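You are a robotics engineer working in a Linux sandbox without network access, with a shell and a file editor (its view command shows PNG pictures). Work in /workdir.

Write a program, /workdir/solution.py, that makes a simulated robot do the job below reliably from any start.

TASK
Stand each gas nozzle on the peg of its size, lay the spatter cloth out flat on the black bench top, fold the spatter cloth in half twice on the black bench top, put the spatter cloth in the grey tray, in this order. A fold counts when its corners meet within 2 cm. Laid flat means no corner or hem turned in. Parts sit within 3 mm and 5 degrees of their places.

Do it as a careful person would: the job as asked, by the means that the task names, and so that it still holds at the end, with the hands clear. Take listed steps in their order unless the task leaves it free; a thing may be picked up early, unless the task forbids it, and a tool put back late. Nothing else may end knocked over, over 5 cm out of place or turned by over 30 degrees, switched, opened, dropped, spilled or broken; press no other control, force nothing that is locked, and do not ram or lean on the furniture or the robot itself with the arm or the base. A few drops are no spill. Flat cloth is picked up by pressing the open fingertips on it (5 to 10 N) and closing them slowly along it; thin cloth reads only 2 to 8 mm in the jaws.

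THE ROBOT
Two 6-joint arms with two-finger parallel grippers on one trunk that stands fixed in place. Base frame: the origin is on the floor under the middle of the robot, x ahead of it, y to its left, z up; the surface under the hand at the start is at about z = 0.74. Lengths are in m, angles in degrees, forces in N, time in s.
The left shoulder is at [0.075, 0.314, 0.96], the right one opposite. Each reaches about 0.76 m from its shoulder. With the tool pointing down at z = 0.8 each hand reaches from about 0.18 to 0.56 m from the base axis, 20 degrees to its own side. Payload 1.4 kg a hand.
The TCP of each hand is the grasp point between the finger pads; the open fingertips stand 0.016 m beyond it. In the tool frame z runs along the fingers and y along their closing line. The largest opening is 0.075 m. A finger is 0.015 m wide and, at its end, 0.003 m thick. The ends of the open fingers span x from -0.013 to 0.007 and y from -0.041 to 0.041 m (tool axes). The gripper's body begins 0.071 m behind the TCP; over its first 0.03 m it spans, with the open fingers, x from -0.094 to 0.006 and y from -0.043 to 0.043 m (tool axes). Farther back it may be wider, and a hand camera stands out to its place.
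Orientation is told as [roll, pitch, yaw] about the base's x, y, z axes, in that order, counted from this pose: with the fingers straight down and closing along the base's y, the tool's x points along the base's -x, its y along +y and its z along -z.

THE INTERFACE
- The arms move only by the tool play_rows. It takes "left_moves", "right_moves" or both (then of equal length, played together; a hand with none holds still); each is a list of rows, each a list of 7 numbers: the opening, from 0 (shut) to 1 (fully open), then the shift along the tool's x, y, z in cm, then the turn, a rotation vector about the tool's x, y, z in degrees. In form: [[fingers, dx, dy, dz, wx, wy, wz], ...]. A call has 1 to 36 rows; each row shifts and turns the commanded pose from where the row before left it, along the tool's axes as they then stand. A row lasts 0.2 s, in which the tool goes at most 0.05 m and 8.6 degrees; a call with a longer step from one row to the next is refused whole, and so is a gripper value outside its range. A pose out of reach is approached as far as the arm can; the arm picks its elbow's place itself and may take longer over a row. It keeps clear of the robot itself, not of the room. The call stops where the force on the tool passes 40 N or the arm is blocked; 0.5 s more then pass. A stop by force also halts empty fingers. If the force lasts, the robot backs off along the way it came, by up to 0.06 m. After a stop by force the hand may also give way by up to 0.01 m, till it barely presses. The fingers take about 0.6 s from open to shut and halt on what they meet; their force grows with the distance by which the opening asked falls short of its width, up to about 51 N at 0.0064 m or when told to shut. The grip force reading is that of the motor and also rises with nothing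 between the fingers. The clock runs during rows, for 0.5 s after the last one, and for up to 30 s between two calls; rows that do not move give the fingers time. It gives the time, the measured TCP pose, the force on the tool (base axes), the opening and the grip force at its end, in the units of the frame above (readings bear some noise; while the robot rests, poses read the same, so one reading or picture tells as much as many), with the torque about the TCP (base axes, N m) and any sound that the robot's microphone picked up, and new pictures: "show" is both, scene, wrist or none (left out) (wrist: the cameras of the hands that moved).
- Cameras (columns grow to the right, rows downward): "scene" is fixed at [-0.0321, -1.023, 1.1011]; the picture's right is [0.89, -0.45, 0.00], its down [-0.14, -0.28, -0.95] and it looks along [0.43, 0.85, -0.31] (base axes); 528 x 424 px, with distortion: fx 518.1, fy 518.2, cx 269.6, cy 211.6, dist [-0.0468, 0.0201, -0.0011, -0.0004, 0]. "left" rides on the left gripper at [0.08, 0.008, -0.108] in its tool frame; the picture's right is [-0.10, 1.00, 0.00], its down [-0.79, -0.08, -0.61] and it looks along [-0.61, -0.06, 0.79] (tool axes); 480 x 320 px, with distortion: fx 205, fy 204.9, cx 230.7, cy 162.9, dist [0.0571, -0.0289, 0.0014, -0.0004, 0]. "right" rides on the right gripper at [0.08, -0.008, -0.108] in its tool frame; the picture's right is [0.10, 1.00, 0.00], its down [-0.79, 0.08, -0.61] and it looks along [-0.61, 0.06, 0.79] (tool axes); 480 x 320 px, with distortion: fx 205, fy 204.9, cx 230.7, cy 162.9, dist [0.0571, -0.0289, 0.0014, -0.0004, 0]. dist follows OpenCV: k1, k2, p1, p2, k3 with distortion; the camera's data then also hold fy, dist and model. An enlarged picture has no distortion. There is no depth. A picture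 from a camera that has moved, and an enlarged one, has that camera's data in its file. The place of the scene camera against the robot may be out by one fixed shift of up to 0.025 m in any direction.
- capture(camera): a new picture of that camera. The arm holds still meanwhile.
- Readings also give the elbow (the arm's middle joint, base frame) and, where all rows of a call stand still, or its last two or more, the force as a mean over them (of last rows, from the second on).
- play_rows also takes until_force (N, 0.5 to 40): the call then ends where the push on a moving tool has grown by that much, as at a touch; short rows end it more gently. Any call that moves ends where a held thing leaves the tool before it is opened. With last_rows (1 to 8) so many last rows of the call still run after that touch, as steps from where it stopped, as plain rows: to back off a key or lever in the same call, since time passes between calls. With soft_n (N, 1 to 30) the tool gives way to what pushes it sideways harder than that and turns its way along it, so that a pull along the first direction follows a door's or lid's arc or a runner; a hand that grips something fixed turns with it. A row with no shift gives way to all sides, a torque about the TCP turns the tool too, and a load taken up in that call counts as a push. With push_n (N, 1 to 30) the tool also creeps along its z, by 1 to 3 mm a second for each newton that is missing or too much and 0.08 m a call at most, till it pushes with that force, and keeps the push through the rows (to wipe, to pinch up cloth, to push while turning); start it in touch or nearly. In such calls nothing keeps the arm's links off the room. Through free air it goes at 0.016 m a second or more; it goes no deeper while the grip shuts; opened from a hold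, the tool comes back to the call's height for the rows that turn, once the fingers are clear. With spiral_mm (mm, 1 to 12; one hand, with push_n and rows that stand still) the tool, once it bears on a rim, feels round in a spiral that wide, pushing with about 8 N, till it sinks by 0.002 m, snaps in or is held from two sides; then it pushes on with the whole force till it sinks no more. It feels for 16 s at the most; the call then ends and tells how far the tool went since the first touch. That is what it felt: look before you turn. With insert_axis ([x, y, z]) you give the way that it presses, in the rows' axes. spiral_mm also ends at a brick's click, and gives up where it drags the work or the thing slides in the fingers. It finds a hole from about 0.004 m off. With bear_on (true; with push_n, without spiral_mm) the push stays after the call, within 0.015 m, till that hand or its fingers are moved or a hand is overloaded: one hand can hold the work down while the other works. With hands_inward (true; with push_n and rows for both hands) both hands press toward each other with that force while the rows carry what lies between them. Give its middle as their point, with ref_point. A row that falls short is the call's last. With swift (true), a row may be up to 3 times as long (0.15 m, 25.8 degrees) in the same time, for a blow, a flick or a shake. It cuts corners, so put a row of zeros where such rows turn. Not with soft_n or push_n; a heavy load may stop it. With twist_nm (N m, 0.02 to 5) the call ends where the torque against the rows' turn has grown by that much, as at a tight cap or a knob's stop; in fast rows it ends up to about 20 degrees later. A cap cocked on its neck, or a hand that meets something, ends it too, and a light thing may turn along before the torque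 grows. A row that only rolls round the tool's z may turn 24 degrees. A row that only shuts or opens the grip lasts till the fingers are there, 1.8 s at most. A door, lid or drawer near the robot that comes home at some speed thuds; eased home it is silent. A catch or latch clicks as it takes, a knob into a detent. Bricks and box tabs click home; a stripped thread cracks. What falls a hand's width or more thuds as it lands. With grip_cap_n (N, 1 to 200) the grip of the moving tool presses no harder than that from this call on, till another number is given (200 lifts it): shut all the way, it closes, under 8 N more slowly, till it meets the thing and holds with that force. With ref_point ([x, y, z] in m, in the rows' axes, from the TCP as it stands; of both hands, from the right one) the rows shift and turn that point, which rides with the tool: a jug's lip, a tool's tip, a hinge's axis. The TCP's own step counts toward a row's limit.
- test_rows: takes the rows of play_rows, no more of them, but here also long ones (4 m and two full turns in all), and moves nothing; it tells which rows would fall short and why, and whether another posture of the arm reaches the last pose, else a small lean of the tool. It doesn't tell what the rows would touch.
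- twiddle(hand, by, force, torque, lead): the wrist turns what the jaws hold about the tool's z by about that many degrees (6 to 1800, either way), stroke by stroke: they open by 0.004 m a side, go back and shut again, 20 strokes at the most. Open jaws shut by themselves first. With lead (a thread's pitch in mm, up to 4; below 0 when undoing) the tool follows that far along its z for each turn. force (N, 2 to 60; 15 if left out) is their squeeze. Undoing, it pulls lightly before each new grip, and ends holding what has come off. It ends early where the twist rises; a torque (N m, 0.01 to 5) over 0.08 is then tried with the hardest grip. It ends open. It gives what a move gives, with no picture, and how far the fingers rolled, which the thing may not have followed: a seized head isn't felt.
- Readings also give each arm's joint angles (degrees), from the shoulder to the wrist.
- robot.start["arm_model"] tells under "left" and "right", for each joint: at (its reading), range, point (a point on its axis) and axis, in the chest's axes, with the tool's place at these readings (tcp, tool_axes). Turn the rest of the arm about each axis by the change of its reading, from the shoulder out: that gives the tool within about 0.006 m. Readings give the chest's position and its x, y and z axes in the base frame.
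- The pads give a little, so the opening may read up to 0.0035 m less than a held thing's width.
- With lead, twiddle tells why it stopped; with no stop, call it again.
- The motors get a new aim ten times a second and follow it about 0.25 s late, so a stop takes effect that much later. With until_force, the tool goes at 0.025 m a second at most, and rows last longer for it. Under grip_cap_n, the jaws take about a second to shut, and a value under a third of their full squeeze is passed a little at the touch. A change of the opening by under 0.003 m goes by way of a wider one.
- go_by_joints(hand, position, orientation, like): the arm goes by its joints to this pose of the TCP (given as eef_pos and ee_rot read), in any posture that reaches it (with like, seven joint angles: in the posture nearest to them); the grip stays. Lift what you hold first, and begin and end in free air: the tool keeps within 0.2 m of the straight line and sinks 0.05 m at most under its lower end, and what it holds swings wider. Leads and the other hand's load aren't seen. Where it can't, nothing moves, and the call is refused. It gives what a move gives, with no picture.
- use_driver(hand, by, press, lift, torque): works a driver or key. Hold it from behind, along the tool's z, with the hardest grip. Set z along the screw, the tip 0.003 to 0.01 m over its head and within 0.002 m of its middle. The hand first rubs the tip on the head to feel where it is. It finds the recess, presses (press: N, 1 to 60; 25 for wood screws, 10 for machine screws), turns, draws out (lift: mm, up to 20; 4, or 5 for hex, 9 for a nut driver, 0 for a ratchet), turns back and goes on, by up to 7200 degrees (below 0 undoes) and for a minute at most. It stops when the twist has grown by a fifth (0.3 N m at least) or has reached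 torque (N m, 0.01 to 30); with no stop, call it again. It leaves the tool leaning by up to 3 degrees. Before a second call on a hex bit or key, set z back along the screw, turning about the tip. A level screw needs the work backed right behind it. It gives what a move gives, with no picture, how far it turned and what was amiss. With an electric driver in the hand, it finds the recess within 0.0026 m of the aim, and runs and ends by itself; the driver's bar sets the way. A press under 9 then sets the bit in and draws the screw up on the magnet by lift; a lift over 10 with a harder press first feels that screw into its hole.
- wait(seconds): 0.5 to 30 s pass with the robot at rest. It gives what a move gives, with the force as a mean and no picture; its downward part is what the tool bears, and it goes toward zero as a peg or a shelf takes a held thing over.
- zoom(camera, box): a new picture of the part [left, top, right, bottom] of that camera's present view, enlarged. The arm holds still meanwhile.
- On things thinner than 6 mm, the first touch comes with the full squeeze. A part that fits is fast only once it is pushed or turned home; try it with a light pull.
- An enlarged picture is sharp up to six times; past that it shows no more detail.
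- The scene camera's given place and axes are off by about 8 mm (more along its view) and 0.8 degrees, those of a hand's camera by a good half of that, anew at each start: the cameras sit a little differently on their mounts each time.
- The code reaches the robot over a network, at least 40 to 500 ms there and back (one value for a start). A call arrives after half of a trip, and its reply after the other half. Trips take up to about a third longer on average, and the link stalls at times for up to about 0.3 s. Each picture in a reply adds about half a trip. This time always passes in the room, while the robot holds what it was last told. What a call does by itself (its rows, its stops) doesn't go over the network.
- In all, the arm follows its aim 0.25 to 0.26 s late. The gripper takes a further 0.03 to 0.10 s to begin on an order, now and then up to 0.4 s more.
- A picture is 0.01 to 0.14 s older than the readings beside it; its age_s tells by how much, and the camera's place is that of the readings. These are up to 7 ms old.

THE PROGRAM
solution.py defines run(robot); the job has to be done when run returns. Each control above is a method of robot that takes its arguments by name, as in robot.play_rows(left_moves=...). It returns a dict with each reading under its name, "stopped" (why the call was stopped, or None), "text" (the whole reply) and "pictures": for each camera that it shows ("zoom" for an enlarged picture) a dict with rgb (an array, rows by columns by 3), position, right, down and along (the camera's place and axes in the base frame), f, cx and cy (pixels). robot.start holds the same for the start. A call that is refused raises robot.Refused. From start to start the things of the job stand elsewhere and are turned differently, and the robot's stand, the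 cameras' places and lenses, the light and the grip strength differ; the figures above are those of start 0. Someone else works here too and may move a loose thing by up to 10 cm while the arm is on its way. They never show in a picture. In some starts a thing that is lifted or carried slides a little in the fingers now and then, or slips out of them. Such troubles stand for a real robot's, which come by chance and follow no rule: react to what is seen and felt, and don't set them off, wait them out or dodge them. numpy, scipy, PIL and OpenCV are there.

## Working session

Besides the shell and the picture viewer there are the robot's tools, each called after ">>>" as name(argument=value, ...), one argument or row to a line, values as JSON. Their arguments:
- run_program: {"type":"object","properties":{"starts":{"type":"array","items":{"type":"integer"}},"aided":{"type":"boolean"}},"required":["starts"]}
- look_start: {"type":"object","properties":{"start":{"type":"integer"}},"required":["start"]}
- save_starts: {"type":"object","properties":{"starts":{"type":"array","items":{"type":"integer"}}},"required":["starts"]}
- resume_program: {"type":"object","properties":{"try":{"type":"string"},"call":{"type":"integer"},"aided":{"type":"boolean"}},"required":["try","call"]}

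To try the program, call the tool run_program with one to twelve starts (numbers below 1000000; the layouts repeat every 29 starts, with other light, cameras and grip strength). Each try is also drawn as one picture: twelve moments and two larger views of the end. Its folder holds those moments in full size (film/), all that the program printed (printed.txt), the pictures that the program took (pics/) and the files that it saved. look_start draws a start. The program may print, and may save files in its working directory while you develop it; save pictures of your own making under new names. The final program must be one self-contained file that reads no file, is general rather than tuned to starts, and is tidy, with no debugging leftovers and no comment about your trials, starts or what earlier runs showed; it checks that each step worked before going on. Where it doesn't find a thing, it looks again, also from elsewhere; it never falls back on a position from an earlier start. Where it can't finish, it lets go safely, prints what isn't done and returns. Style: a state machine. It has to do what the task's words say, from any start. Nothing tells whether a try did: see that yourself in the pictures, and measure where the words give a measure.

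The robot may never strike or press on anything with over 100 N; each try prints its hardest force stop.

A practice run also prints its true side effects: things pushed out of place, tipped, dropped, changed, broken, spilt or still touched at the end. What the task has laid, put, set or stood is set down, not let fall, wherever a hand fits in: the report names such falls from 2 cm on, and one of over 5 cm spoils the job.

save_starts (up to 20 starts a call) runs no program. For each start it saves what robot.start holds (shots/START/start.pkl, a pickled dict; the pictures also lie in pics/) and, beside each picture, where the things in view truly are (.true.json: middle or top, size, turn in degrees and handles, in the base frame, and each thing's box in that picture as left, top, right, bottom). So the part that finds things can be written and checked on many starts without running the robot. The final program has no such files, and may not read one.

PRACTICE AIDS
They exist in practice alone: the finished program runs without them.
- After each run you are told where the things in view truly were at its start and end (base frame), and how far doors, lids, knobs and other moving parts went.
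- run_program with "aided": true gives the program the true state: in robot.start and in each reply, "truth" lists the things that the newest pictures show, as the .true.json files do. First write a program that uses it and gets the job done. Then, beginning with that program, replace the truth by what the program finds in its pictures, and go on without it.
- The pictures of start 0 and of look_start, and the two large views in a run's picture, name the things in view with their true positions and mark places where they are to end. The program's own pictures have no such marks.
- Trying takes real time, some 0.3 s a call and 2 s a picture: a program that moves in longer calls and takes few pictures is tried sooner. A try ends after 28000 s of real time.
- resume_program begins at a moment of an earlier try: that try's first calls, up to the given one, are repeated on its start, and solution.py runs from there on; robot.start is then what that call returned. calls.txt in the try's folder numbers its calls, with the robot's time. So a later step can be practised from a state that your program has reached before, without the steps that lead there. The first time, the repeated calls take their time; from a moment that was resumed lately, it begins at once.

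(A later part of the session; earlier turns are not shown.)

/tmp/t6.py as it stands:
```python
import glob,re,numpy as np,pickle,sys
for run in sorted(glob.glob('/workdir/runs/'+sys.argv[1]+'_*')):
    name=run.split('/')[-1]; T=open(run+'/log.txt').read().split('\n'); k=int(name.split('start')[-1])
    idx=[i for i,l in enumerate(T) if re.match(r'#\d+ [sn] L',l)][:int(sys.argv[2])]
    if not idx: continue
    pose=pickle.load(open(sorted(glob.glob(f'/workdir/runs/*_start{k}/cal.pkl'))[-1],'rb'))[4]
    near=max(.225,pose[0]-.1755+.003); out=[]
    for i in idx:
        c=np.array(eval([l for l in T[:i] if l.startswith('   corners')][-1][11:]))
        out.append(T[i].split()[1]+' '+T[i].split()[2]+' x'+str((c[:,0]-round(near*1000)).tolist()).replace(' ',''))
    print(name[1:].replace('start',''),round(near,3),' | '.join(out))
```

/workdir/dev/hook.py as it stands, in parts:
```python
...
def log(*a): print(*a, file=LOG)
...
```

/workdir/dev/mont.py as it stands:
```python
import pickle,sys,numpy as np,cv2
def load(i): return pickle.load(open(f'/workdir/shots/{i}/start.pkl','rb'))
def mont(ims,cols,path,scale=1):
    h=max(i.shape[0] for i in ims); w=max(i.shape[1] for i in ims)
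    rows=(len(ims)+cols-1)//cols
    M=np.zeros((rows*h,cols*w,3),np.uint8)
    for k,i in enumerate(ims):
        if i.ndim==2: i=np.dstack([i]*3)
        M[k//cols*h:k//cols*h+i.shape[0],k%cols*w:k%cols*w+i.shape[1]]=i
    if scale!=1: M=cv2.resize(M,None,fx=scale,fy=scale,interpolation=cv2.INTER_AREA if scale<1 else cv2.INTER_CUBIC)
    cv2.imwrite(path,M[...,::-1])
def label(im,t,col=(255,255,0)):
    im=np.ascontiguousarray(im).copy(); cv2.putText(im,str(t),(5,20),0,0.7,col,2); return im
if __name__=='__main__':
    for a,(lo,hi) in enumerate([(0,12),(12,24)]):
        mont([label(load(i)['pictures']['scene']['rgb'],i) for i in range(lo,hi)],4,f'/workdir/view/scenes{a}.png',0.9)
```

```bash
cd /workdir; for r in runs/088_*; do echo "== $r"; cat $r/printed.txt | cut -c1-150; done; python /tmp/t6.py 088 3
```

```text
== runs/088_start13
#50 s L[-12,-3,-62,-3] s[431,347,413,342]b15 2.0 2.6
#82 n L[-20,-5,-53,-14] s[414,344,409,332]b26 2.6/2.7
#114 f L[-7,-42,-34,-34] s[420,293,422,291]b14 2.1/2.7
#152 n L[-4,-16,-22,7] s[422,340,423,345]b25 2.0/1.5
#181 f L[-3,-71,-5,-48] s[430,286,437,306]b10 2.2/2.1
#215 n L[-1,-29,-6,2] s[434,324,434,357]b28 2.6/2.1
#249 f L[-2,-63,-11,-36] s[424,275,421,305]b8 2.2/2.1
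#295 n L[-1,-5,-10,5] s[434,347,436,357]b9 2.3/0.0 1.6
#325 f1 [-5,12][-4,10] s[183,433,170,434]b10 turn_l 2.3/2.6
#366 f2 y-6 M28 [-13,-6,10][8,-5,4][11,4,1] 2.6/6.3
#420 q M22 [9,-17,6][11,-5,4][12,4,1] s[199,217,175,216]b5 put_in
#448 tray M19 [2,-12,11][4,-3,9][9,5,6] out94 done5 13.8
real 1864
== runs/088_start14
#51 s L[-54,-2,-2,-107] s[415,347,442,275]b70 2.2 1.8
#79 s0 L[-36,0,-5,-5] s[407,357,442,340]b7
#108 s01 L[-33,-10,-9,4] s[407,349,435,347]b10
#139 n L[-4,-23,-7,-29] s[418,340,437,317]b9 2.2/2.3
#173 n L[-11,-38,-3,-32] s[420,322,438,313]b14 2.3/2.2
#205 f L[-18,-56,-13,-71] s[423,301,409,296]b14 2.2/2.2
#235 n L[-2,-1,-11,4] s[438,350,428,352]b18 2.3/2.3
#260 f1 [-6,11][-4,8] s[176,440,181,452]b13 turn_l 2.3/2.3
#302 f2 y-7 M30 [-10,-19,8][4,-7,5][9,4,3] 2.4/5.5
#358 q M17 [0,-1,5][6,-4,5][14,9,4] s[184,218,171,216]b14 put_in
put_in_tray: the fingers do not hold all layers of the cloth
#412 q M18 [-3,13,3][9,3,5][14,8,4] s[190,222,182,217]b20 put_in 3.4
#438 tray M24 [-15,17,6][-8,11,8][8,12,6] out99 done5 12.2
real 1732
== runs/088_start15
#75 s L[-51,-79,-3,-9] s[409,276,442,339]b67 6.7 0.0 0.0 2.8
#98 s1 L[-48,-100,-14,-1] s[362,288,442,346]b71
#119 s10 L[-27,-65,-8,-3] s[413,293,456,326]b66
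#149 n L[-8,-61,-3,-15] s[432,296,446,331]b9 3.0/3.0
#167 n1 L[-18,-39,-3,-1] s[430,313,451,330]b5
#196 f L[-12,-54,-16,-67] s[429,307,422,292]b24 2.3/2.1
#227 n L[-11,-33,-7,-10] s[426,325,432,344]b20 2.3/1.8
#265 f L[-15,-77,-18,-65] s[429,272,427,315]b14 0.0/2.1 2.5
Not done: lay the cloth flat; fold the cloth once; fold the cloth twice; put the cloth in the tray
real 1080
== runs/088_start16
#46 s L[-19,-5,-2,1] s[417,347,443,348]b4 2.6 2.6
#78 n L[0,3,-5,3] s[438,352,437,355]b11 2.3/2.3
fold_first: the cloth is not held at its middle
#107 s L[-2,-96,-2,-97] s[440,259,440,254]b5 2.3/2.3
#126 s0 L[-10,-102,-6,-99] s[433,255,439,251]b4
#145 s01 L[-2,-95,-6,-94] s[441,262,439,259]b5
#168 s013 L[-2,-101,-18,-77] s[443,256,428,271]b6
#191 s0132 L[-2,-85,-30,-67] s[442,275,442,279]b21
#231 n L[-1,-4,-5,4] s[441,360,404,360]b6 2.3/2.3
Not done: lay the cloth flat; fold the cloth once; fold the cloth twice; put the cloth in the tray
real 898
== runs/088_start17
#44 s L[-15,-21,-3,-3] s[413,365,470,349]b13 2.3 2.4
#76 n L[-5,2,-10,-6] s[439,355,438,342]b8 2.5/2.3
#106 f L[-10,-46,-3,-41] s[435,310,443,308]b35 2.1/4.0
#139 n L[-5,3,-4,0] s[435,348,444,349]b11 2.2/2.4
#163 f1 [21,4][-4,3] s[167,441,179,449]b10 turn_l 2.3/2.3
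#180 f1 [5,21][-12,-1] s[176,431,92,450]b90 unfold
unfold: the left hand does not reach the cloth
#230 s L[-79,-243,-154,-332] s[175,268,193,295]b64 2.3 1.4
#253 s L[-133,-254,-178,-307] s[123,238,146,301]b63 2.3/3.3
spread_out: a corner of the cloth is not where it was
#268 s L[-133,-254,-178,-307] s[231,142,269,155]b66
Not done: lay the cloth flat; fold the cloth once; fold the cloth twice; put the cloth in the tray
real 1123
== runs/088_start19
#50 s L[-21,-40,-2,-4] s[396,345,442,336]b9 2.4 2.4
#73 s1 L[-27,-35,-13,4] s[385,331,421,350]b11
#110 n L[-14,-13,-2,-6] s[424,343,440,336]b7 2.2/2.4
#147 n L[-17,-4,-3,-12] s[415,354,441,336]b6 2.2/2.4
#194 f L[-9,-41,-14,-59] s[386,259,357,263]b7 1.9/0.0 1.6
spread_out: a corner of the cloth is not where it was
#210 s L[-9,-41,-14,-59] s[425,316,419,293]b36
#231 s3 L[-10,-1,-32,-12] s[417,328,398,326]b33
#252 s32 L[-7,-13,-33,-3] s[429,345,416,342]b39
Not done: lay the cloth flat; fold the cloth once; fold the cloth twice; put the cloth in the tray
real 959
== runs/088_start21
#48 s L[-15,-25,1,-1] s[406,344,447,348]b11 2.7 2.7
#83 n L[-5,-9,0,4] s[426,347,444,350]b17 2.5/2.7
#130 f L[-3,-71,-7,-50] s[439,287,426,300]b7 2.1/0.0 2.1
#174 n L[-2,-1,-7,1] s[436,352,440,342]b8 2.3/0.0 2.3
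#201 f1 [-62,34][-5,32] s[178,439,171,442]b36 turn_l 2.5/2.7
#241 f2 y1 M151 [-78,-90,27][37,6,8][16,25,1] 2.5/3.4
#275 q M167 [-86,-76,22][59,6,8][19,27,1] s[202,185,171,231]b20 wipe
#328 q M173 [-93,-71,9][63,5,6][22,27,1] s[206,183,192,233]b22 put_in
put_in_tray: the fingers do not hold all layers of the cloth
#384 q M156 [-71,-45,6][72,19,8][26,29,1] s[197,188,191,223]b9 put_in 3.2
#411 tray M131 [-43,-45,10][69,19,35][22,23,25] out110 done5 10.3
real 1781
== runs/088_start22
#46 s L[-30,-38,0,1] s[402,328,444,353]b52 2.3 2.6
#70 s1 L[-30,-6,-9,3] s[413,350,434,354]b7
#105 n L[-2,-14,-1,5] s[428,348,445,354]b6 2.3/2.3
#140 n L[-2,-18,-2,6] s[438,330,440,352]b10 2.3/2.1
lay_far_hem: the cloth has slipped out
#169 f L[-21,1,-19,-112] s[425,351,403,276]b92 2.1/1.8
#198 n L[-3,5,-2,-9] s[435,356,441,340]b10 2.3/2.3
#227 f1 [-19,8][-5,11] s[166,439,177,459]b16 turn_l 2.3/2.3
#274 f2 y-6 M190 [-129,-115,41][-13,4,20][1,18,3] 2.9/4.4
#330 q M174 [-148,-68,16][8,-5,17][3,17,2] s[158,219,184,208]b21 put_in
put_in_tray: the fingers do not hold all layers of the cloth
#386 q M29 [-7,-1,6][5,-9,13][4,18,2] s[159,229,185,207]b24 put_in 3.4
#410 tray M42 [-37,-2,9][-5,-14,19][2,14,8] out124 done5 11.2
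real 1515
== runs/088_start26
#50 s L[-24,-47,-1,0] s[390,343,452,354]b8 2.1 2.5
#73 s1 L[-22,-9,-9,2] s[416,346,447,357]b8
#106 n L[-2,-36,-2,5] s[412,338,452,356]b8 2.3/2.3
#157 n L[-3,-33,-2,5] s[414,343,452,357]b6 0.0/2.3 2.7
#201 f L[-5,-81,-3,-42] s[440,277,445,314]b26 2.1/0.0 1.5
#232 n L[-6,4,-1,-11] s[431,363,440,351]b12 2.3/2.3
#259 f1 [-11,8][-22,9] s[181,442,180,452]b17 turn_l 2.3/2.3
#300 f2 y-8 M29 [-10,16,22][10,25,6][11,18,2] 2.5/4.8
#356 q M25 [5,22,9][11,22,5][10,15,2] s[192,227,189,227]b17 put_in
#384 tray M30 [-17,22,14][6,16,10][5,12,7] out95 done5 11.3
real 1617
== runs/088_start28
spread_out: a corner of the cloth is not where it was
#28 s L[-221,-212,-25,-31] s[16,355,13,355]b135
#52 s L[-197,-250,-210,-263] s[153,172,162,63]b70 3.4/2.9
spread_out: a corner of the cloth is not where it was
#70 s L[-197,-250,-210,-263] s[203,179,127,306]b116
Not done: lay the cloth flat; fold the cloth once; fold the cloth twice; put the cloth in the tray
real 220
== runs/088_start7
#45 s L[-49,-1,-81,-66] s[420,362,393,280]b5 2.5 2.2
#65 s3 L[-11,2,-90,-12] s[429,359,391,311]b17
#98 n L[-1,-46,-60,-15] s[439,312,408,343]b11 2.2/2.2
#118 n3 L[-19,0,-48,-16] s[428,353,417,327]b22
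#154 f L[-29,-81,-86,-16] s[417,275,398,326]b15 1.8/2.2
#186 n L[-1,4,-13,0] s[439,359,431,357]b9 2.5/2.5
#208 f1 [-13,3][-5,4] s[183,441,177,449]b5 turn_l 2.9/2.9
#250 f2 y-7 M43 [-38,-2,10][-13,-3,14][3,6,3] 2.5/4.7
#306 q M17 [-9,-3,10][-2,-2,5][4,6,3] s[188,220,182,211]b9 put_in
put_in_tray: the fingers do not hold all layers of the cloth
#359 q M16 [-4,-6,8][-1,-3,5][5,6,3] s[183,228,188,221]b7 put_in 4.0
put_in_tray: the fingers do not hold all layers of the cloth
#410 q M14 [-3,-2,9][0,-2,5][6,7,3] s[180,229,181,220]b8 put_in 4.0
put_in_tray: the fingers do not hold all layers of the cloth
Not done: put the cloth in the tray
real 1702
== runs/088_start9
#49 s L[-19,-5,-11,5] s[423,353,425,358]b22 2.0 2.4
#85 n L[-1,-1,-8,3] s[443,352,434,348]b9 2.4/2.8
#112 f1 [-8,11][-2,7] s[172,438,173,448]b9 turn_l 2.8/2.4
#154 f2 y-9 M30 [-15,-18,11][-1,-8,11][7,2,4] 2.4/4.4
#209 q M19 [0,-13,7][3,-8,5][10,3,4] s[199,220,172,217]b11 put_in
put_in_tray: the fingers do not hold all layers of the cloth
#266 q M15 [-3,-3,4][5,-8,5][11,2,4] s[198,210,173,216]b20 put_in 3.6
#294 tray M25 [-8,-7,9][0,-8,9][16,3,9] out100 done5 10.4
real 1189
88_13 0.287 s L[-12,-3,-62,-3] x[13,-16,330,350] | n L[-20,-5,-53,-14] x[-5,-47,296,324] | n L[-4,-16,-22,7] x[3,-16,317,356]
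88_14 0.225 s L[-54,-2,-2,-107] x[79,-10,338,314] | n L[-4,-23,-7,-29] x[-31,-17,310,290] | n L[-11,-38,-3,-32] x[-26,-2,310,291]
88_15 0.225 s L[-51,-79,-3,-9] x[-39,54,325,299] | n L[-8,-61,-3,-15] x[-48,-15,273,286] | n L[-11,-33,-7,-10] x[-28,-18,299,312]
88_16 0.299 s L[-19,-5,-2,1] x[-36,-21,324,315] | n L[0,3,-5,3] x[-44,-36,317,309] | s L[-2,-96,-2,-97] x[-14,-7,247,239]
88_17 0.242 s L[-15,-21,-3,-3] x[-10,-10,318,337] | n L[-5,2,-10,-6] x[-30,-28,324,314] | n L[-5,3,-4,0] x[-25,-28,325,325]
88_19 0.227 s L[-21,-40,-2,-4] x[-6,35,344,340] | n L[-14,-13,-2,-6] x[4,4,341,348] | n L[-17,-4,-3,-12] x[4,-5,341,342]
88_21 0.293 s L[-15,-25,1,-1] x[-12,-11,312,337] | n L[-5,-9,0,4] x[-21,-33,307,332] | n L[-2,-1,-7,1] x[-29,-22,327,322]
88_22 0.225 s L[-30,-38,0,1] x[-25,20,331,326] | n L[-2,-14,-1,5] x[-40,-26,310,315] | n L[-2,-18,-2,6] x[-51,-18,314,305]
88_26 0.225 s L[-24,-47,-1,0] x[-27,18,320,323] | n L[-2,-36,-2,5] x[-37,-10,304,318] | n L[-3,-33,-2,5] x[-45,-13,304,310]
88_28 0.291 s L[-221,-212,-25,-31] x[175,106,106,332] | s L[-197,-250,-210,-263] x[78,262,175,44] | s L[-197,-250,-210,-263] x[78,262,175,44]
88_7 0.225 s L[-49,-1,-81,-66] x[37,-38,310,316] | n L[-1,-46,-60,-15] x[-30,-38,265,296] | n L[-1,4,-13,0] x[-32,-45,309,318]
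88_9 0.299 s L[-19,-5,-11,5] x[-57,1,344,295] | n L[-1,-1,-8,3] x[-28,-28,321,325]
```

```bash
cd /workdir; for r in runs/088_start{13,14,22,26,7,9}; do echo "== $r"; grep -E "q M|pinched|carried|tray M|f2 y" $r/log.txt | cut -c1-100; done; sed -n 1,30p runs/088_start9/calls.txt | cut -c1-150 | head -5
```

```text
== runs/088_start13
#366 f2 y-6 M28 [-13,-6,10][8,-5,4][11,4,1] 2.6/6.3
q M23 [10,-17,6][12,-4,4][12,5,1] s[190,217,174,209]b11 turn_t
#420 q M22 [9,-17,6][11,-5,4][12,4,1] s[199,217,175,216]b5 put_in
#437 pinched sides [17, 14, 9, 12] c0 [449, 148, 6] 0.26 30
   pinched M21 [8,-15,6][12,-4,4][13,4,1]
#440 carried sides [13, 10, 10, 9] c0 [398, -168, 11] 0.25 66
   carried M19 [2,-12,11][4,-3,9][9,5,6]
#443 carried sides [13, 10, 10, 9] c0 [398, -170, 11] 0.26 42
   carried M19 [2,-12,11][4,-3,9][9,5,6]
#448 tray M19 [2,-12,11][4,-3,9][9,5,6] out94 done5 13.8
== runs/088_start14
#302 f2 y-7 M30 [-10,-19,8][4,-7,5][9,4,3] 2.4/5.5
q M17 [1,-1,5][7,-4,5][14,10,4] s[187,216,167,214]b12 turn_t
#358 q M17 [0,-1,5][6,-4,5][14,9,4] s[184,218,171,216]b14 put_in
#375 pinched sides [6, 16, 17, 11] c0 [358, -3, 5] 0.24 47
   pinched M21 [-5,-1,5][5,-5,5][13,10,4]
#412 q M18 [-3,13,3][9,3,5][14,8,4] s[190,222,182,217]b20 put_in 3.4
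#427 pinched sides [13, 17, 8, 14] c0 [339, 16, 3] 0.24 38
   pinched M17 [-2,13,3][8,4,5][14,8,4]
#430 carried sides [23, 15, 15, 11] c0 [315, -305, 7] 0.24 74
   carried M24 [-15,17,7][-7,11,8][8,12,6]
#433 carried sides [23, 15, 16, 10] c0 [315, -305, 7] 0.25 50
   carried M24 [-15,17,7][-8,11,8][8,12,6]
#438 tray M24 [-15,17,6][-8,11,8][8,12,6] out99 done5 12.2
== runs/088_start22
#274 f2 y-6 M190 [-129,-115,41][-13,4,20][1,18,3] 2.9/4.4
q M176 [-145,-77,18][9,-5,16][2,17,2] s[168,217,166,216]b18 turn_t
#330 q M174 [-148,-68,16][8,-5,17][3,17,2] s[158,219,184,208]b21 put_in
#347 pinched sides [163, 18, 30, 163] c0 [372, -147, 10] 0.24 37
   pinched M174 [-152,-57,10][4,-9,17][5,17,2]
#386 q M29 [-7,-1,6][5,-9,13][4,18,2] s[159,229,185,207]b24 put_in 3.4
#399 pinched sides [15, 19, 29, 18] c0 [309, 5, 6] 0.24 38
   pinched M29 [-14,0,6][0,-7,15][6,18,2]
#402 carried sides [37, 15, 32, 36] c0 [293, -298, 9] 0.26 66
   carried M42 [-37,-1,9][-5,-14,19][2,15,8]
#405 carried sides [37, 14, 31, 36] c0 [293, -302, 9] 0.26 52
   carried M42 [-37,-2,9][-5,-14,19][2,14,8]
#410 tray M42 [-37,-2,9][-5,-14,19][2,14,8] out124 done5 11.2
== runs/088_start26
#300 f2 y-8 M29 [-10,16,22][10,25,6][11,18,2] 2.5/4.8
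q M25 [5,21,8][11,22,4][10,14,2] s[192,215,180,216]b10 turn_t
#356 q M25 [5,22,9][11,22,5][10,15,2] s[192,227,189,227]b17 put_in
#373 pinched sides [23, 17, 8, 9] c0 [215, -88, 9] 0.25 37
   pinched M24 [4,22,9][12,21,5][10,14,2]
#376 carried sides [30, 12, 6, 24] c0 [255, -419, 14] 0.24 81
   carried M30 [-17,22,14][5,16,10][4,12,7]
#379 carried sides [30, 13, 6, 25] c0 [255, -419, 14] 0.24 58
   carried M30 [-17,22,14][6,16,10][5,12,7]
#384 tray M30 [-17,22,14][6,16,10][5,12,7] out95 done5 11.3
== runs/088_start7
#250 f2 y-7 M43 [-38,-2,10][-13,-3,14][3,6,3] 2.5/4.7
q M16 [-8,-3,9][-1,-1,4][4,7,3] s[190,218,170,214]b11 turn_t
#306 q M17 [-9,-3,10][-2,-2,5][4,6,3] s[188,220,182,211]b9 put_in
#322 pinched sides [13, 8, 10, 9] c0 [351, -80, 10] 0.23 37
   pinched M18 [-10,-2,10][-2,-1,5][5,6,3]
#359 q M16 [-4,-6,8][-1,-3,5][5,6,3] s[183,228,188,221]b7 put_in 4.0
#373 pinched sides [11, 9, 11, 8] c0 [343, -75, 9] 0.24 43
   pinched M17 [-5,-5,9][0,-3,4][5,7,3]
#410 q M14 [-3,-2,9][0,-2,5][6,7,3] s[180,229,181,220]b8 put_in 4.0
#427 pinched sides [11, 10, 11, 9] c0 [346, -54, 9] 0.24 37
   pinched M18 [-7,-3,9][0,-1,4][6,8,3]
== runs/088_start9
#154 f2 y-9 M30 [-15,-18,11][-1,-8,11][7,2,4] 2.4/4.4
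q M19 [2,-14,7][2,-8,5][8,4,3] s[196,228,174,219]b15 turn_t
#209 q M19 [0,-13,7][3,-8,5][10,3,4] s[199,220,172,217]b11 put_in
#226 pinched sides [13, 9, 13, 6] c0 [580, 29, 7] 0.25 36
   pinched M19 [-5,-10,7][1,-8,5][9,2,4]
#266 q M15 [-3,-3,4][5,-8,5][11,2,4] s[198,210,173,216]b20 put_in 3.6
#283 pinched sides [5, 12, 12, 9] c0 [578, 41, 4] 0.26 30
   pinched M15 [-3,-3,4][4,-7,5][11,3,4]
#286 carried sides [11, 16, 19, 8] c0 [456, -293, 9] 0.25 66
   carried M25 [-8,-6,9][-1,-7,10][16,3,8]
#289 carried sides [11, 16, 20, 8] c0 [456, -295, 9] 0.26 49
   carried M26 [-8,-7,9][0,-8,10][16,3,8]
#294 tray M25 [-8,-7,9][0,-8,9][16,3,9] out100 done5 10.4
1 0.1 s capture
2 0.2 s capture
3 1.7 s play_rows
4 4.7 s play_rows
5 4.8 s capture
```

```bash
cd /workdir; for r in runs/0{6,7,8}*; do if grep -q "f2 y\|f1 \[" $r/log.txt 2>/dev/null; then echo "${r#runs/} $(grep -oE "f1 \[[-0-9,]*\]\[[-0-9,]*\]" $r/log.txt | head -1) $(grep -oE "f2 y.*\]" $r/log.txt | head -1) $(grep -oE "q M[0-9]* \[[][0-9,-]*" $r/log.txt | head -1) $(grep -oE "tray M[0-9]* \[[][0-9,-]*" $r/log.txt | head -1)"; fi; done | tail -50
```

```text
068_start1 f1 [-12,14][-4,12]   
068_start10 f1 [10,2][-3,2]   
068_start17 f1 [-5,8][-17,29]   
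068_start2 f1 [-7,9][-5,6]   
068_start5 f1 [-5,6][-8,10]   
068_start9 f1 [-7,10][-5,8]   
069_start1 f1 [-43,3][-38,10]   
069_start10 f1 [24,6][-4,5]   
069_start14 f1 [5,5][-6,2]   
069_start16 f1 [-12,25][33,28]   
069_start2 f1 [-7,4][-8,4]   
069_start3 f1 [-7,9][-2,8]   
069_start5 f1 [56,-3][17,-2]   
069_start6 f1 [-7,9][-5,8]   
069_start9 f1 [-8,7][-4,8]   
073_start24 f1 [30,11][31,11]   
076_start1 f1 [-6,10][-5,9]   
076_start10 f1 [-6,13][-2,12]   
076_start14 f1 [-5,9][-7,8]   
076_start2 f1 [-7,10][-4,6]   
076_start20 f1 [-11,4][-8,10]   
076_start24 f1 [-5,11][-4,8]   
076_start5 f1 [-6,7][-3,6]   
076_start9 f1 [-7,9][-3,10]   
079_start1 f1 [-7,11][-6,10] f2 y-16 M17 [-2,4,9][15,5,8][9,7,3] q M19 [10,2,7][19,1,5][12,5,3] tray M23 [-5,3,10][16,-5,10][10,2,7]
079_start10 f1 [-5,11][1,10] f2 y-15 M19 [-10,-3,8][1,8,10][8,1,3] q M10 [8,6,3][4,9,2][8,1,3] tray M17 [-13,11,8][-10,11,7][3,3,7]
079_start2 f1 [-9,8][-3,4] f2 y-35 M19 [5,15,12][6,15,5][4,3,2] q M22 [7,17,13][10,19,4][8,5,3] 
079_start24 f1 [-6,10][-8,9] f2 y-13 M13 [-4,7,5][-4,12,3][7,8,3] q M18 [-1,17,4][0,16,3][9,8,3] tray M18 [-7,17,8][-3,15,7][6,9,6]
079_start5 f1 [-5,4][-31,23] f2 y-11 M45 [20,26,14][24,24,14][23,39,3] q M50 [29,15,9][30,8,7][35,36,1] tray M29 [-21,1,11][-16,-7,10][3,15,7]
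079_start6 f1 [-6,8][-2,7] f2 y-11 M154 [-123,-82,5][2,3,15][4,4,3] q M16 [8,-1,13][12,6,10][6,4,3] tray M29 [-22,7,20][0,1,18][3,3,6]
080_start16 f1 [-9,26][34,29]   
082_start0 f1 [-3,15][-5,4] f2 y-20 M13 [-4,-6,6][9,-3,3][4,5,3] q M14 [14,1,4][11,2,3][5,6,3] tray M16 [-7,4,13][7,1,7][4,7,7]
082_start1 f1 [-10,10][-6,8] f2 y-10 M31 [-3,-8,28][2,6,23][9,7,3] q M18 [10,6,9][13,9,8][10,5,3] tray M23 [-10,8,17][12,5,17][10,4,7]
082_start10 f1 [-6,-2][-33,2]   
082_start2 f1 [-8,9][-6,7]   
082_start3 f1 [-4,-2][-36,2]   
082_start5 f1 [-7,9][-4,8]   
082_start6 f1 [-7,10][-7,7] f2 y-2 M38 [-24,-13,11][-1,1,13][7,7,4] q M18 [5,-11,7][7,1,6][9,6,3] 
084_start13 f1 [-9,9][1,7] f2 y-5 M32 [-18,0,24][4,4,7][7,1,4] q M11 [6,-1,10][5,5,6][9,2,3] tray M14 [-4,6,16][0,8,10][6,2,7]
084_start3 f1 [-9,8][-4,11] f2 y-9 M21 [4,-10,16][6,-1,5][10,6,3] q M17 [12,-9,7][8,0,5][12,7,3] tray M13 [-1,0,12][2,2,10][9,5,7]
084_start5 f1 [-8,7][-7,9] f2 y-7 M156 [-129,-67,5][-5,2,16][7,9,3] q M22 [8,-7,17][11,5,9][9,10,3] 
088_start13 f1 [-5,12][-4,10] f2 y-6 M28 [-13,-6,10][8,-5,4][11,4,1] q M23 [10,-17,6][12,-4,4][12,5,1] tray M19 [2,-12,11][4,-3,9][9,5,6]
088_start14 f1 [-6,11][-4,8] f2 y-7 M30 [-10,-19,8][4,-7,5][9,4,3] q M17 [1,-1,5][7,-4,5][14,10,4] tray M24 [-15,17,6][-8,11,8][8,12,6]
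088_start17 f1 [21,4][-4,3]   
088_start21 f1 [-62,34][-5,32] f2 y1 M151 [-78,-90,27][37,6,8][16,25,1] q M167 [-86,-76,22][59,6,8][19,27,1] tray M131 [-43,-45,10][69,19,35][22,23,25]
088_start22 f1 [-19,8][-5,11] f2 y-6 M190 [-129,-115,41][-13,4,20][1,18,3] q M176 [-145,-77,18][9,-5,16][2,17,2] tray M42 [-37,-2,9][-5,-14,19][2,14,8]
088_start26 f1 [-11,8][-22,9] f2 y-8 M29 [-10,16,22][10,25,6][11,18,2] q M25 [5,21,8][11,22,4][10,14,2] tray M30 [-17,22,14][6,16,10][5,12,7]
088_start7 f1 [-13,3][-5,4] f2 y-7 M43 [-38,-2,10][-13,-3,14][3,6,3] q M16 [-8,-3,9][-1,-1,4][4,7,3] 
088_start9 f1 [-8,11][-2,7] f2 y-9 M30 [-15,-18,11][-1,-8,11][7,2,4] q M19 [2,-14,7][2,-8,5][8,4,3] tray M25 [-8,-7,9][0,-8,9][16,3,9]
```

```bash
cd /workdir; for r in runs/088_start{13,14,17,21,22,26,7,9}; do echo "== $r"; grep -n -B9 -m1 -E "^#[0-9]+ f1 " $r/log.txt | grep -E "corners|f1 |tips off" | cut -c1-140; done; cat dev/pk.py; ls runs/088_start26/pics | tail -60 | head -40 | tr '\n' ' '
```

```text
== runs/088_start13
375-   corners [[458, 359, 741], [446, -78, 741], [450, -88, 741], [463, 347, 749]]
377:#325 f1 [-5,12][-4,10] s[183,433,170,434]b10 turn_l 2.3/2.6
== runs/088_start14
299-   corners [[451, 249, 741], [448, -191, 741], [452, -199, 743], [457, 238, 742]]
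301:#260 f1 [-6,11][-4,8] s[176,440,181,452]b13 turn_l 2.3/2.3
== runs/088_start17
191-   corners [[441, 160, 744], [441, -276, 741], [445, -279, 743], [420, 156, 743]]
193:#163 f1 [21,4][-4,3] s[167,441,179,449]b10 turn_l 2.3/2.3
== runs/088_start21
233-   corners [[418, 337, 741], [449, -102, 741], [454, -134, 741], [480, 303, 741]]
235:#201 f1 [-62,34][-5,32] s[178,439,171,442]b36 turn_l 2.5/2.7
== runs/088_start22
281-   corners [[426, 256, 751], [453, -180, 741], [458, -191, 744], [445, 248, 743]]
283:#227 f1 [-19,8][-5,11] s[166,439,177,459]b16 turn_l 2.3/2.3
== runs/088_start26
299-   corners [[430, 164, 741], [431, -274, 741], [453, -283, 745], [441, 156, 742]]
301:#259 f1 [-11,8][-22,9] s[181,442,180,452]b17 turn_l 2.3/2.3
== runs/088_start7
242-   corners [[435, 173, 752], [431, -261, 741], [436, -265, 743], [448, 170, 749]]
244:#208 f1 [-13,3][-5,4] s[183,441,177,449]b5 turn_l 2.9/2.9
== runs/088_start9
130-   corners [[451, 265, 741], [451, -175, 741], [453, -182, 743], [459, 254, 742]]
132:#112 f1 [-8,11][-2,7] s[172,438,173,448]b9 turn_l 2.8/2.4
#!/usr/bin/env python3
# pk.py out cols scale run:idx,idx,... (indices into log.pkl pictures, negative ok; 'all' or a:b)
import sys,pickle,cv2,glob
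sys.path.insert(0,'/workdir/dev')
from mont import mont,label
out,cols,sc=sys.argv[1],int(sys.argv[2]),float(sys.argv[3]); ims=[]
for a in sys.argv[4:]:
    run,sel=a.split('=')
    P=pickle.load(open(f'/workdir/runs/{run}/log.pkl','rb'))
    if ':' in sel: lo,hi=sel.split(':'); S=P[int(lo or 0):int(hi) if hi else None]
    elif sel[0]=='#': S=[p for p in P if p['n'] in map(int,sel[1:].split(','))]
    else: S=[P[int(i)] for i in sel.split(',')]
    for p in S:
        im=p['rgb']
        if im.shape[0]!=320: im=cv2.resize(im,(int(im.shape[1]*320/im.shape[0]),320),interpolation=cv2.INTER_AREA)
        ims.append(label(im.copy(),f"{run.split('start')[-1]} #{p['n']} {p['cam'][0]}"))
mont(ims,cols,f'/workdir/view/{out}.png',sc)
300_left.json 300_left.png 301_scene.json 301_scene.png 317_left.json 317_left.png 318_scene.json 318_scene.png 320_zoom.json 320_zoom.png 321_zoom.json 321_zoom.png 332_left.json 332_left.png 334_right.json 334_right.png 336_left.json 336_left.png 337_right.json 337_right.png 340_left.json 340_left.png 341_scene.json 341_scene.png 344_scene.json 344_scene.png 347_right.json 347_right.png 375_zoom.json 375_zoom.png 378_right.json 378_right.png 381_right.json 381_right.png 382_scene.json 382_scene.png 400_right.json 400_right.png 402_right.json 402_right.png 
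```

```bash
cd /workdir; python - <<'P'
import pickle
for k,lo,hi in ((26,228,260),(22,196,228),(17,137,181),(7,184,209),(21,172,202)):
    P=pickle.load(open(f'runs/088_start{k}/log.pkl','rb'))
    print(k,[(p['n'],p['cam'][0]) for p in P if lo<=p['n']<=hi])
P
```

```text
26 [(231, 'l'), (232, 's'), (234, 'l'), (235, 'r'), (249, 'l'), (250, 'r'), (258, 'l'), (259, 's')]
22 [(197, 'l'), (198, 's'), (200, 'l'), (201, 'r'), (217, 'l'), (218, 'r'), (226, 'l'), (227, 's')]
17 [(138, 'l'), (139, 's'), (141, 'l'), (142, 'r'), (153, 'l'), (154, 'r'), (162, 'l'), (163, 's'), (179, 'l'), (180, 's')]
7 [(185, 'l'), (186, 's'), (188, 'l'), (189, 'r'), (198, 'l'), (199, 'r'), (207, 'l'), (208, 's')]
21 [(173, 'l'), (174, 's'), (176, 'l'), (177, 'r'), (191, 'l'), (192, 'r'), (200, 'l'), (201, 's')]
```

```bash
cd /workdir; python dev/pk.py a 4 1.0 '088_start26=#231,249,250,258' '088_start22=#197,217,218,226' '088_start17=#138,153,154,162' '088_start7=#185,198,199,207' '088_start21=#173,191,192,200'
```

```text
(no output)
```

View /workdir/view/a.png

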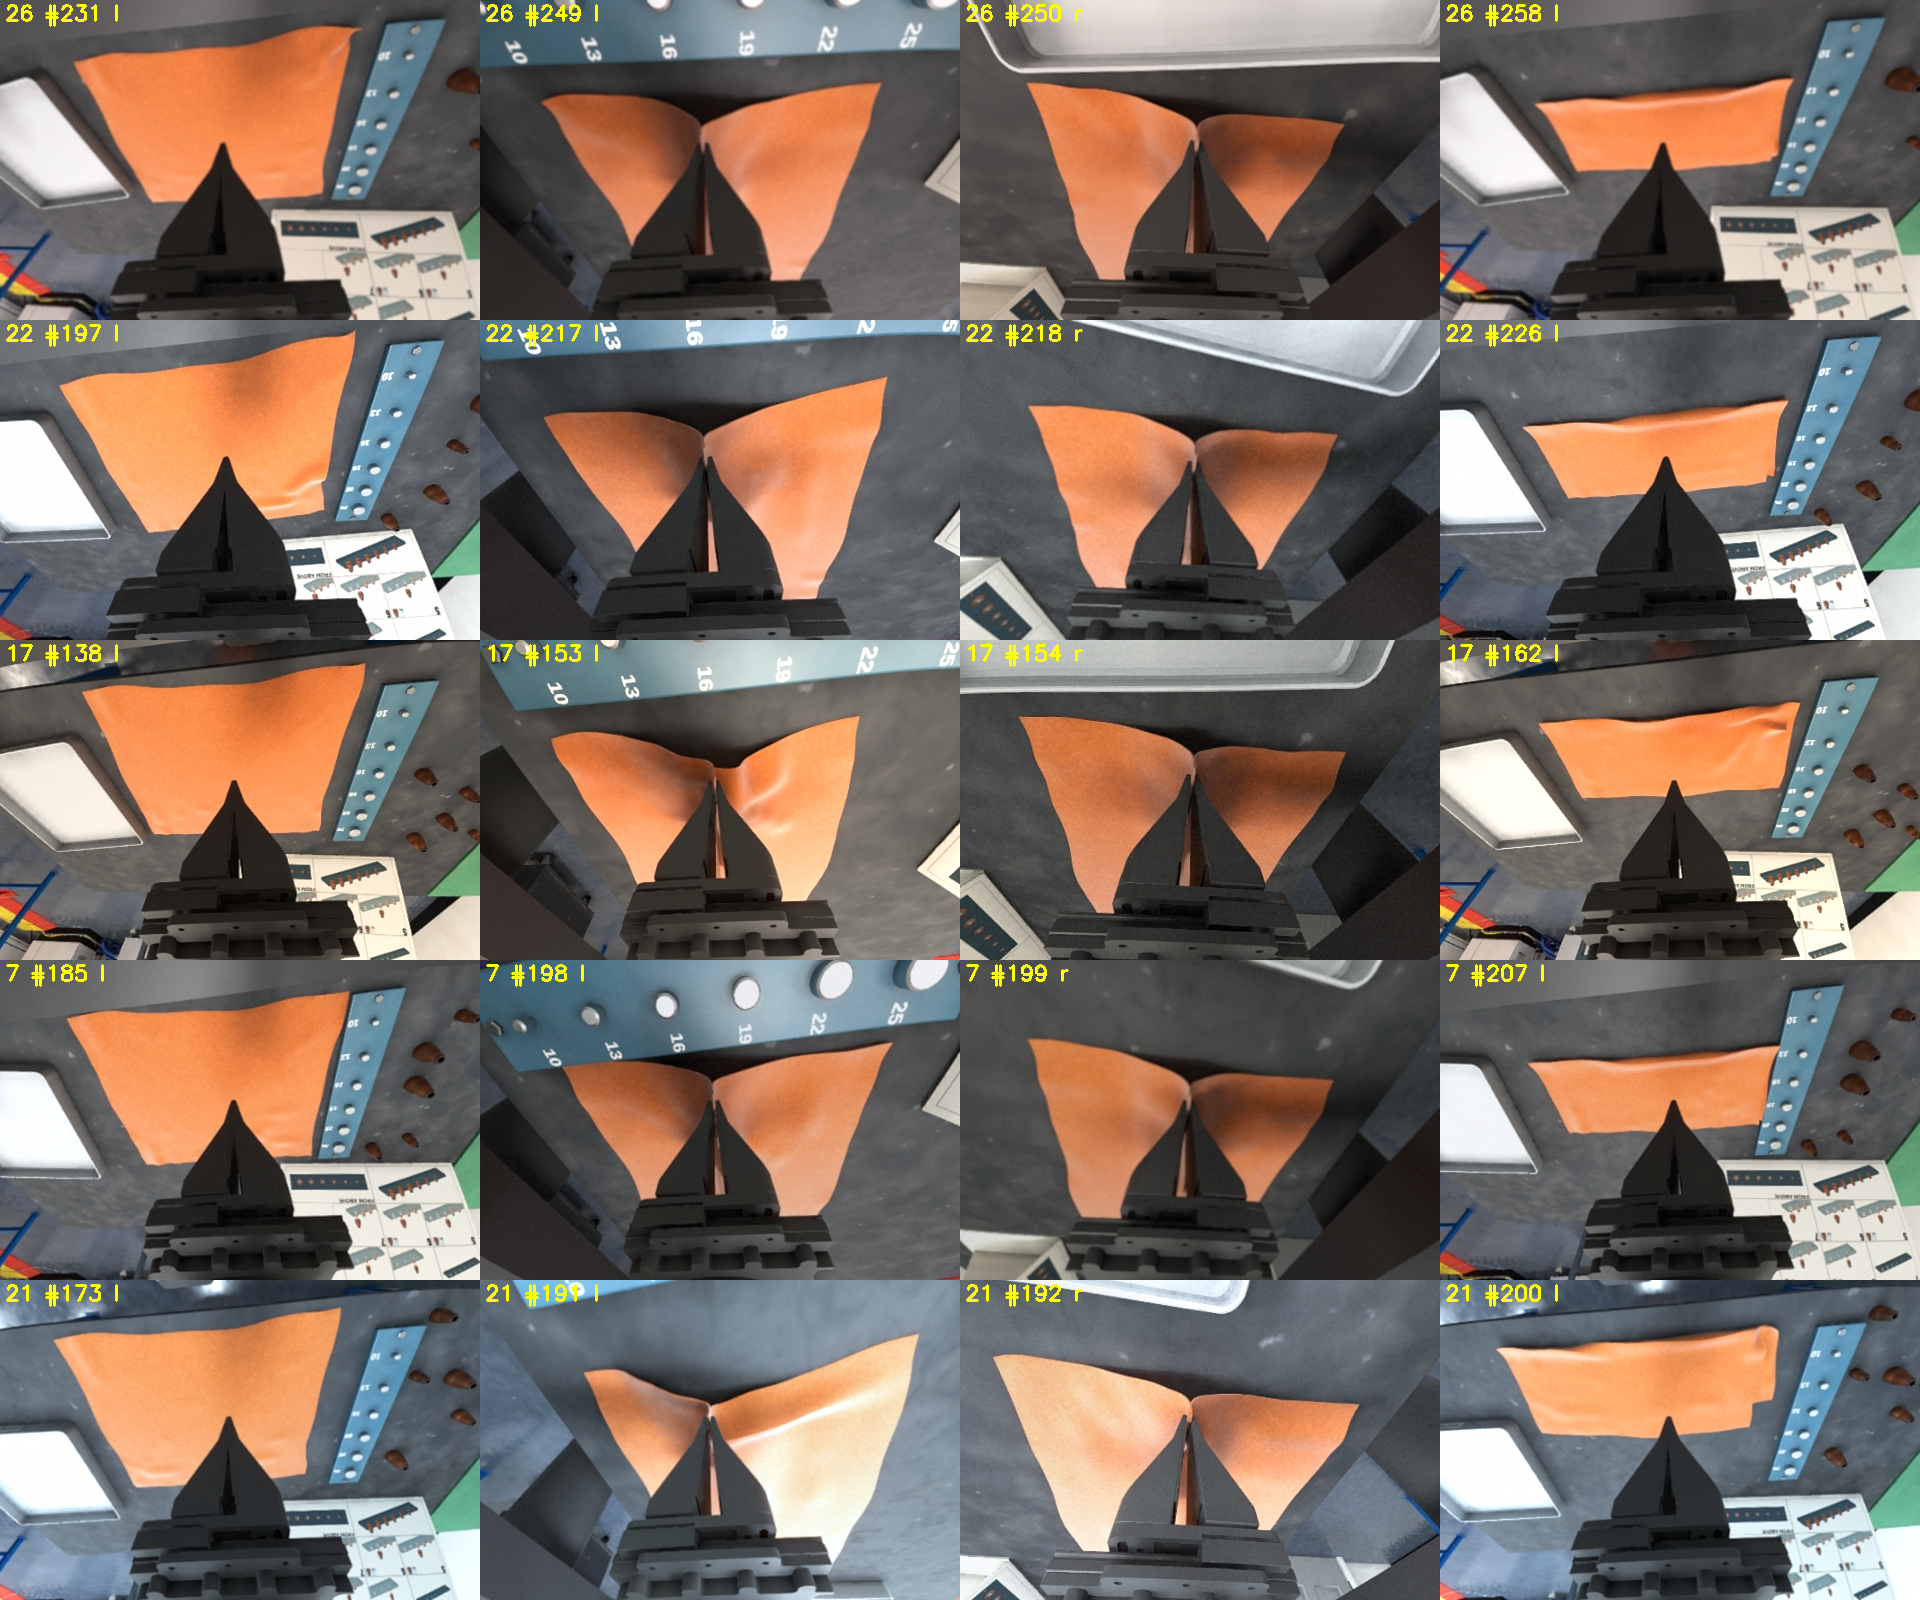

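```bash
cd /workdir; python - <<'P'
import pickle,glob,json
import numpy as np
for k in (7,22,26,17,14,21,16,13,9):
    pose=pickle.load(open(sorted(glob.glob(f'/workdir/runs/*_start{k}/cal.pkl'))[-1],'rb'))[4]
    P=pickle.load(open(f'runs/088_start{k}/log.pkl','rb'))
    out=[]
    for p in P:
        for t in p.get('truth',[]) or []:
            if 'tray' in t['name']: out.append((p['n'],np.round(t.get('middle',t.get('top')),3).tolist()[:2],t.get('turn')))
    print(k,np.round(pose,3),out[:1],out[-1:])
print(P[0].keys())
P
sed -n 1,200p runs/088_start21/log.txt | tail -30 | cut -c1-150; cat dev/hook.py
```

```text
#148 t=275.2 play_rows {'right_moves': 3} | r [0.347, -0.0667, 0.7664] [-0.8, 0.6, -5.0] F[1.8, 0.5, 0.5] w0.0452 0.1
#149 t=276.2 play_rows {'right_moves': 1} | r [0.346, -0.0659, 0.7662] [-0.8, 0.7, -4.7] F[-1.2, -0.9, 1.5] w0.0452 0.1
#150 t=279.3 play_rows {'right_moves': 12} | r [0.3472, -0.0657, 0.7579] [-0.7, 0.3, -4.5] F[1.3, 0.2, 12.3] w0.0452 0.1
#151 t=280.7 play_rows {'right_moves': 3} | r [0.3472, -0.0655, 0.7581] [-0.6, 0.4, -4.6] F[0.5, -0.4, 8.7] w0.0452 0.1
#152 t=284.5 play_rows {'right_moves': 13} | r [0.3486, -0.0615, 0.7581] [0.6, 0.4, -4.6] F[0.9, 0.2, 8.3] w0.0023 59.1
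#153 t=286.0 play_rows {'right_moves': 3} | r [0.3476, -0.0592, 0.7592] [1.0, 0.6, -4.5] F[2.7, 1.5, -0.7] w0.0023 59.2
#153 pinch [('r', 2.3)]
   tips off [[1, 7, 5]]
#154 t=287.5 play_rows {'left_moves': 4, 'right_moves': 4} | l [0.3364, 0.2641, 0.8641] [1.7, -0.9, 0.5] F[-0.5, -0.7, -0.7] w0.0023 58.6 | r [0.3345,
#155 t=289.1 play_rows {'left_moves': 4, 'right_moves': 4} | l [0.3027, 0.263, 0.7986] [1.4, -3.1, 0.5] F[0.4, -0.9, 0.4] w0.0023 58.7 | r [0.3002, -0
#156 t=290.6 play_rows {'left_moves': 4, 'right_moves': 4} | l [0.3094, 0.258, 0.7624] [2.6, -0.8, 0.4] F[-2.4, -0.6, 0.8] w0.0023 59.0 | r [0.3017, -
#157 t=292.5 play_rows {'left_moves': 5, 'right_moves': 5} | l [0.3124, 0.2592, 0.762] [3.1, -1.3, 0.5] F[-0.7, 0.8, -0.9] w0.045 0.0 | r [0.3035, -0.
#158 t=294.2 play_rows {'left_moves': 5, 'right_moves': 5} | l [0.3057, 0.2592, 0.8269] [3.3, -0.4, 0.4] F[-0.6, -0.2, -1.6] w0.045 0.1 | r [0.3012, -
#159 t=294.2 zoom {'camera': 'left', 'box': [109, 0, 392, 188]}
#160 t=294.2 zoom {'camera': 'right', 'box': [56, 0, 357, 200]}
#161 t=296.2 play_rows {'left_moves': 1, 'right_moves': 1} | l [0.303, 0.2889, 0.8231] [2.7, 1.3, 0.4] F[0.2, -0.7, 0.2] w0.0 45.7 | r [0.2978, -0.100
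#162 t=297.7 play_rows {'left_moves': 4, 'right_moves': 4} | l [0.2924, 0.2901, 0.7705] [1.8, 4.0, 0.5] F[-0.8, -1.1, 0.9] w0.0 45.5 | r [0.2965, -0.1
#163 t=298.7 play_rows {'left_moves': 1, 'right_moves': 1} | l [0.2933, 0.2905, 0.7692] [1.9, 3.8, 0.5] F[0.4, -0.2, 0.5] w0.0 45.1 | r [0.2912, -0.10
#164 t=300.8 play_rows {'left_moves': 7, 'right_moves': 7} | l [0.2951, 0.2907, 0.7562] [1.8, 3.1, 0.5] F[-0.3, -1.6, 3.7] w0.0 45.5 | r [0.2949, -0.1
#165 t=301.9 play_rows {'left_moves': 2, 'right_moves': 2} | l [0.29, 0.3025, 0.7566] [1.7, 3.8, 0.6] F[1.8, -1.8, 4.0] w0.0 45.7 | r [0.2947, -0.1086
#166 t=303.1 play_rows {'left_moves': 2, 'right_moves': 2} | l [0.2835, 0.3099, 0.7561] [1.2, 3.2, 0.3] F[1.8, -1.1, 4.8] w0.0 45.3 | r [0.286, -0.122
#167 t=304.5 play_rows {'left_moves': 3, 'right_moves': 3} | l [0.28, 0.314, 0.7613] [2.1, 3.9, 0.5] F[1.4, -0.4, 0.4] w0.0 45.1 | r [0.2783, -0.1324,
#168 t=306.4 play_rows {'left_moves': 6, 'right_moves': 6} | l [0.2731, 0.3137, 0.8495] [2.0, 4.6, 0.5] F[-0.4, -0.3, -0.5] w0.0 45.3 | r [0.2755, -0.
#169 t=309.5 play_rows {'right_moves': 12} | r [0.3722, -0.1879, 1.0141] [0.7, 0.4, -77.9] F[-2.1, -0.4, -0.9] w0.0 36.9
#170 t=309.5 capture {'camera': 'right'}
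#171 t=312.2 play_rows {'right_moves': 8} | r [0.2242, -0.4832, 0.9591] [0.0, 0.4, -24.2] F[-0.3, 1.0, -0.5] w0.0747 0.1
#172 t=314.2 play_rows {'left_moves': 6} | l [0.2996, 0.1389, 0.992] [1.4, -2.1, 0.3] F[0.7, 0.4, 0.3] w0.0 45.2
#173 t=314.2 capture {'camera': 'left'}
#174 t=314.2 capture {'camera': 'scene'}
#174 flat sides [438, 349, 433, 351] c0 [264, 315, 1] 1.0 5


# ================================================================ dev hook
import pickle, time, sys, traceback, os
np.set_printoptions(precision=4, suppress=True, linewidth=200)
LOG = open('log.txt', 'w', buffering=1)
T0 = time.time()
MODEL = None
def log(*a): print(*a, file=LOG)
def both(*a): log(*a); print(*a, flush=True)
class Spy:
    def __init__(s, robot):
        s.robot, s.Refused = robot, robot.Refused
        s.start = dict(robot.start); s.n = 0; s.pics = []; s.last = s.start
        s.truth = {}; s.note(s.start)
        if 'arm_model' not in s.start:
            s.start['arm_model'] = MODEL
    def note(s, r):
        for t in r.get('truth') or []:
            s.truth[t['name'] + (' floor' if t['name'] == 'grey tray' and 'top' in t else '')] = t
    def thing(s, n):
        for k, t in s.truth.items():
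            if k.startswith(n): return t
    def __getattr__(s, name):
        f = getattr(s.robot, name)
        def call(**kw):
            r = f(**kw); s.n += 1; s.note(r)
            if 'time_s' in r: s.last = r
            opt = {k: (len(v) if k.endswith('moves') else v) for k, v in kw.items()}
            txt = ''
            if name in ('play_rows', 'wait', 'go_by_joints'):
                for h in ('left', 'right'):
                    if h + '_moves' in kw or name == 'wait' or kw.get('hand') == h:
                        txt += f" | {h[0]} {r[h+'_eef_pos']} {r[h+'_ee_rot']} F{r[h+'_ft_force']} w{r[h+'_gripper_width']} {r[h+'_finger_force']}"
                x = {k: v for k, v in r.items() if not k.startswith(('left_', 'right_', 'chest', 'time_s', 'text', 'truth', 'pictures')) and v and 'joints allow' not in k}
                if x: txt += f' {x}'
            log(f"#{s.n} t={s.last.get('time_s')} {name} {opt}{txt}")
            for cam, p in (r.get('pictures') or {}).items():
                s.pics.append(dict(p, n=s.n, cam=kw.get('camera', cam), box=kw.get('box'), truth=r.get('truth'),
                                   state={k: v for k, v in s.last.items() if k not in ('pictures', 'text', 'arm_model', 'truth')}))
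            return r
        return call
    def save(s):
        pickle.dump(s.pics, open('log.pkl', 'wb'))
def draw_strip(view, strip, name):
    im = cv2.resize(view.rgb, None, fx=2, fy=2, interpolation=cv2.INTER_CUBIC)
    for body in [PLATE_BODY] + PEG_HEADS:
        pts, _ = outline(view, body, view.R.T @ strip.R, view.R.T @ (strip.p - view.p), 4)
        if len(pts):
            for u in view.pixels(pts @ strip.R.T + strip.p): cv2.circle(im, tuple(int(a) for a in np.clip(u * 2 + .5, -9, 9999)), 1, (255, 0, 255), -1)
    im[cv2.resize(view.hidden, None, fx=2, fy=2) > 0] //= 2
    cv2.imwrite(name, im[..., ::-1])Traceback (most recent call last):
  File "<stdin>", line 9, in <module>
    return _wrapfunc(a, 'round', decimals=decimals, out=out)
    return _wrapit(obj, method, *args, **kwds)
    result = getattr(arr, method)(*args, **kwds)
TypeError: unsupported operand type(s) for *: 'NoneType' and 'float'
```

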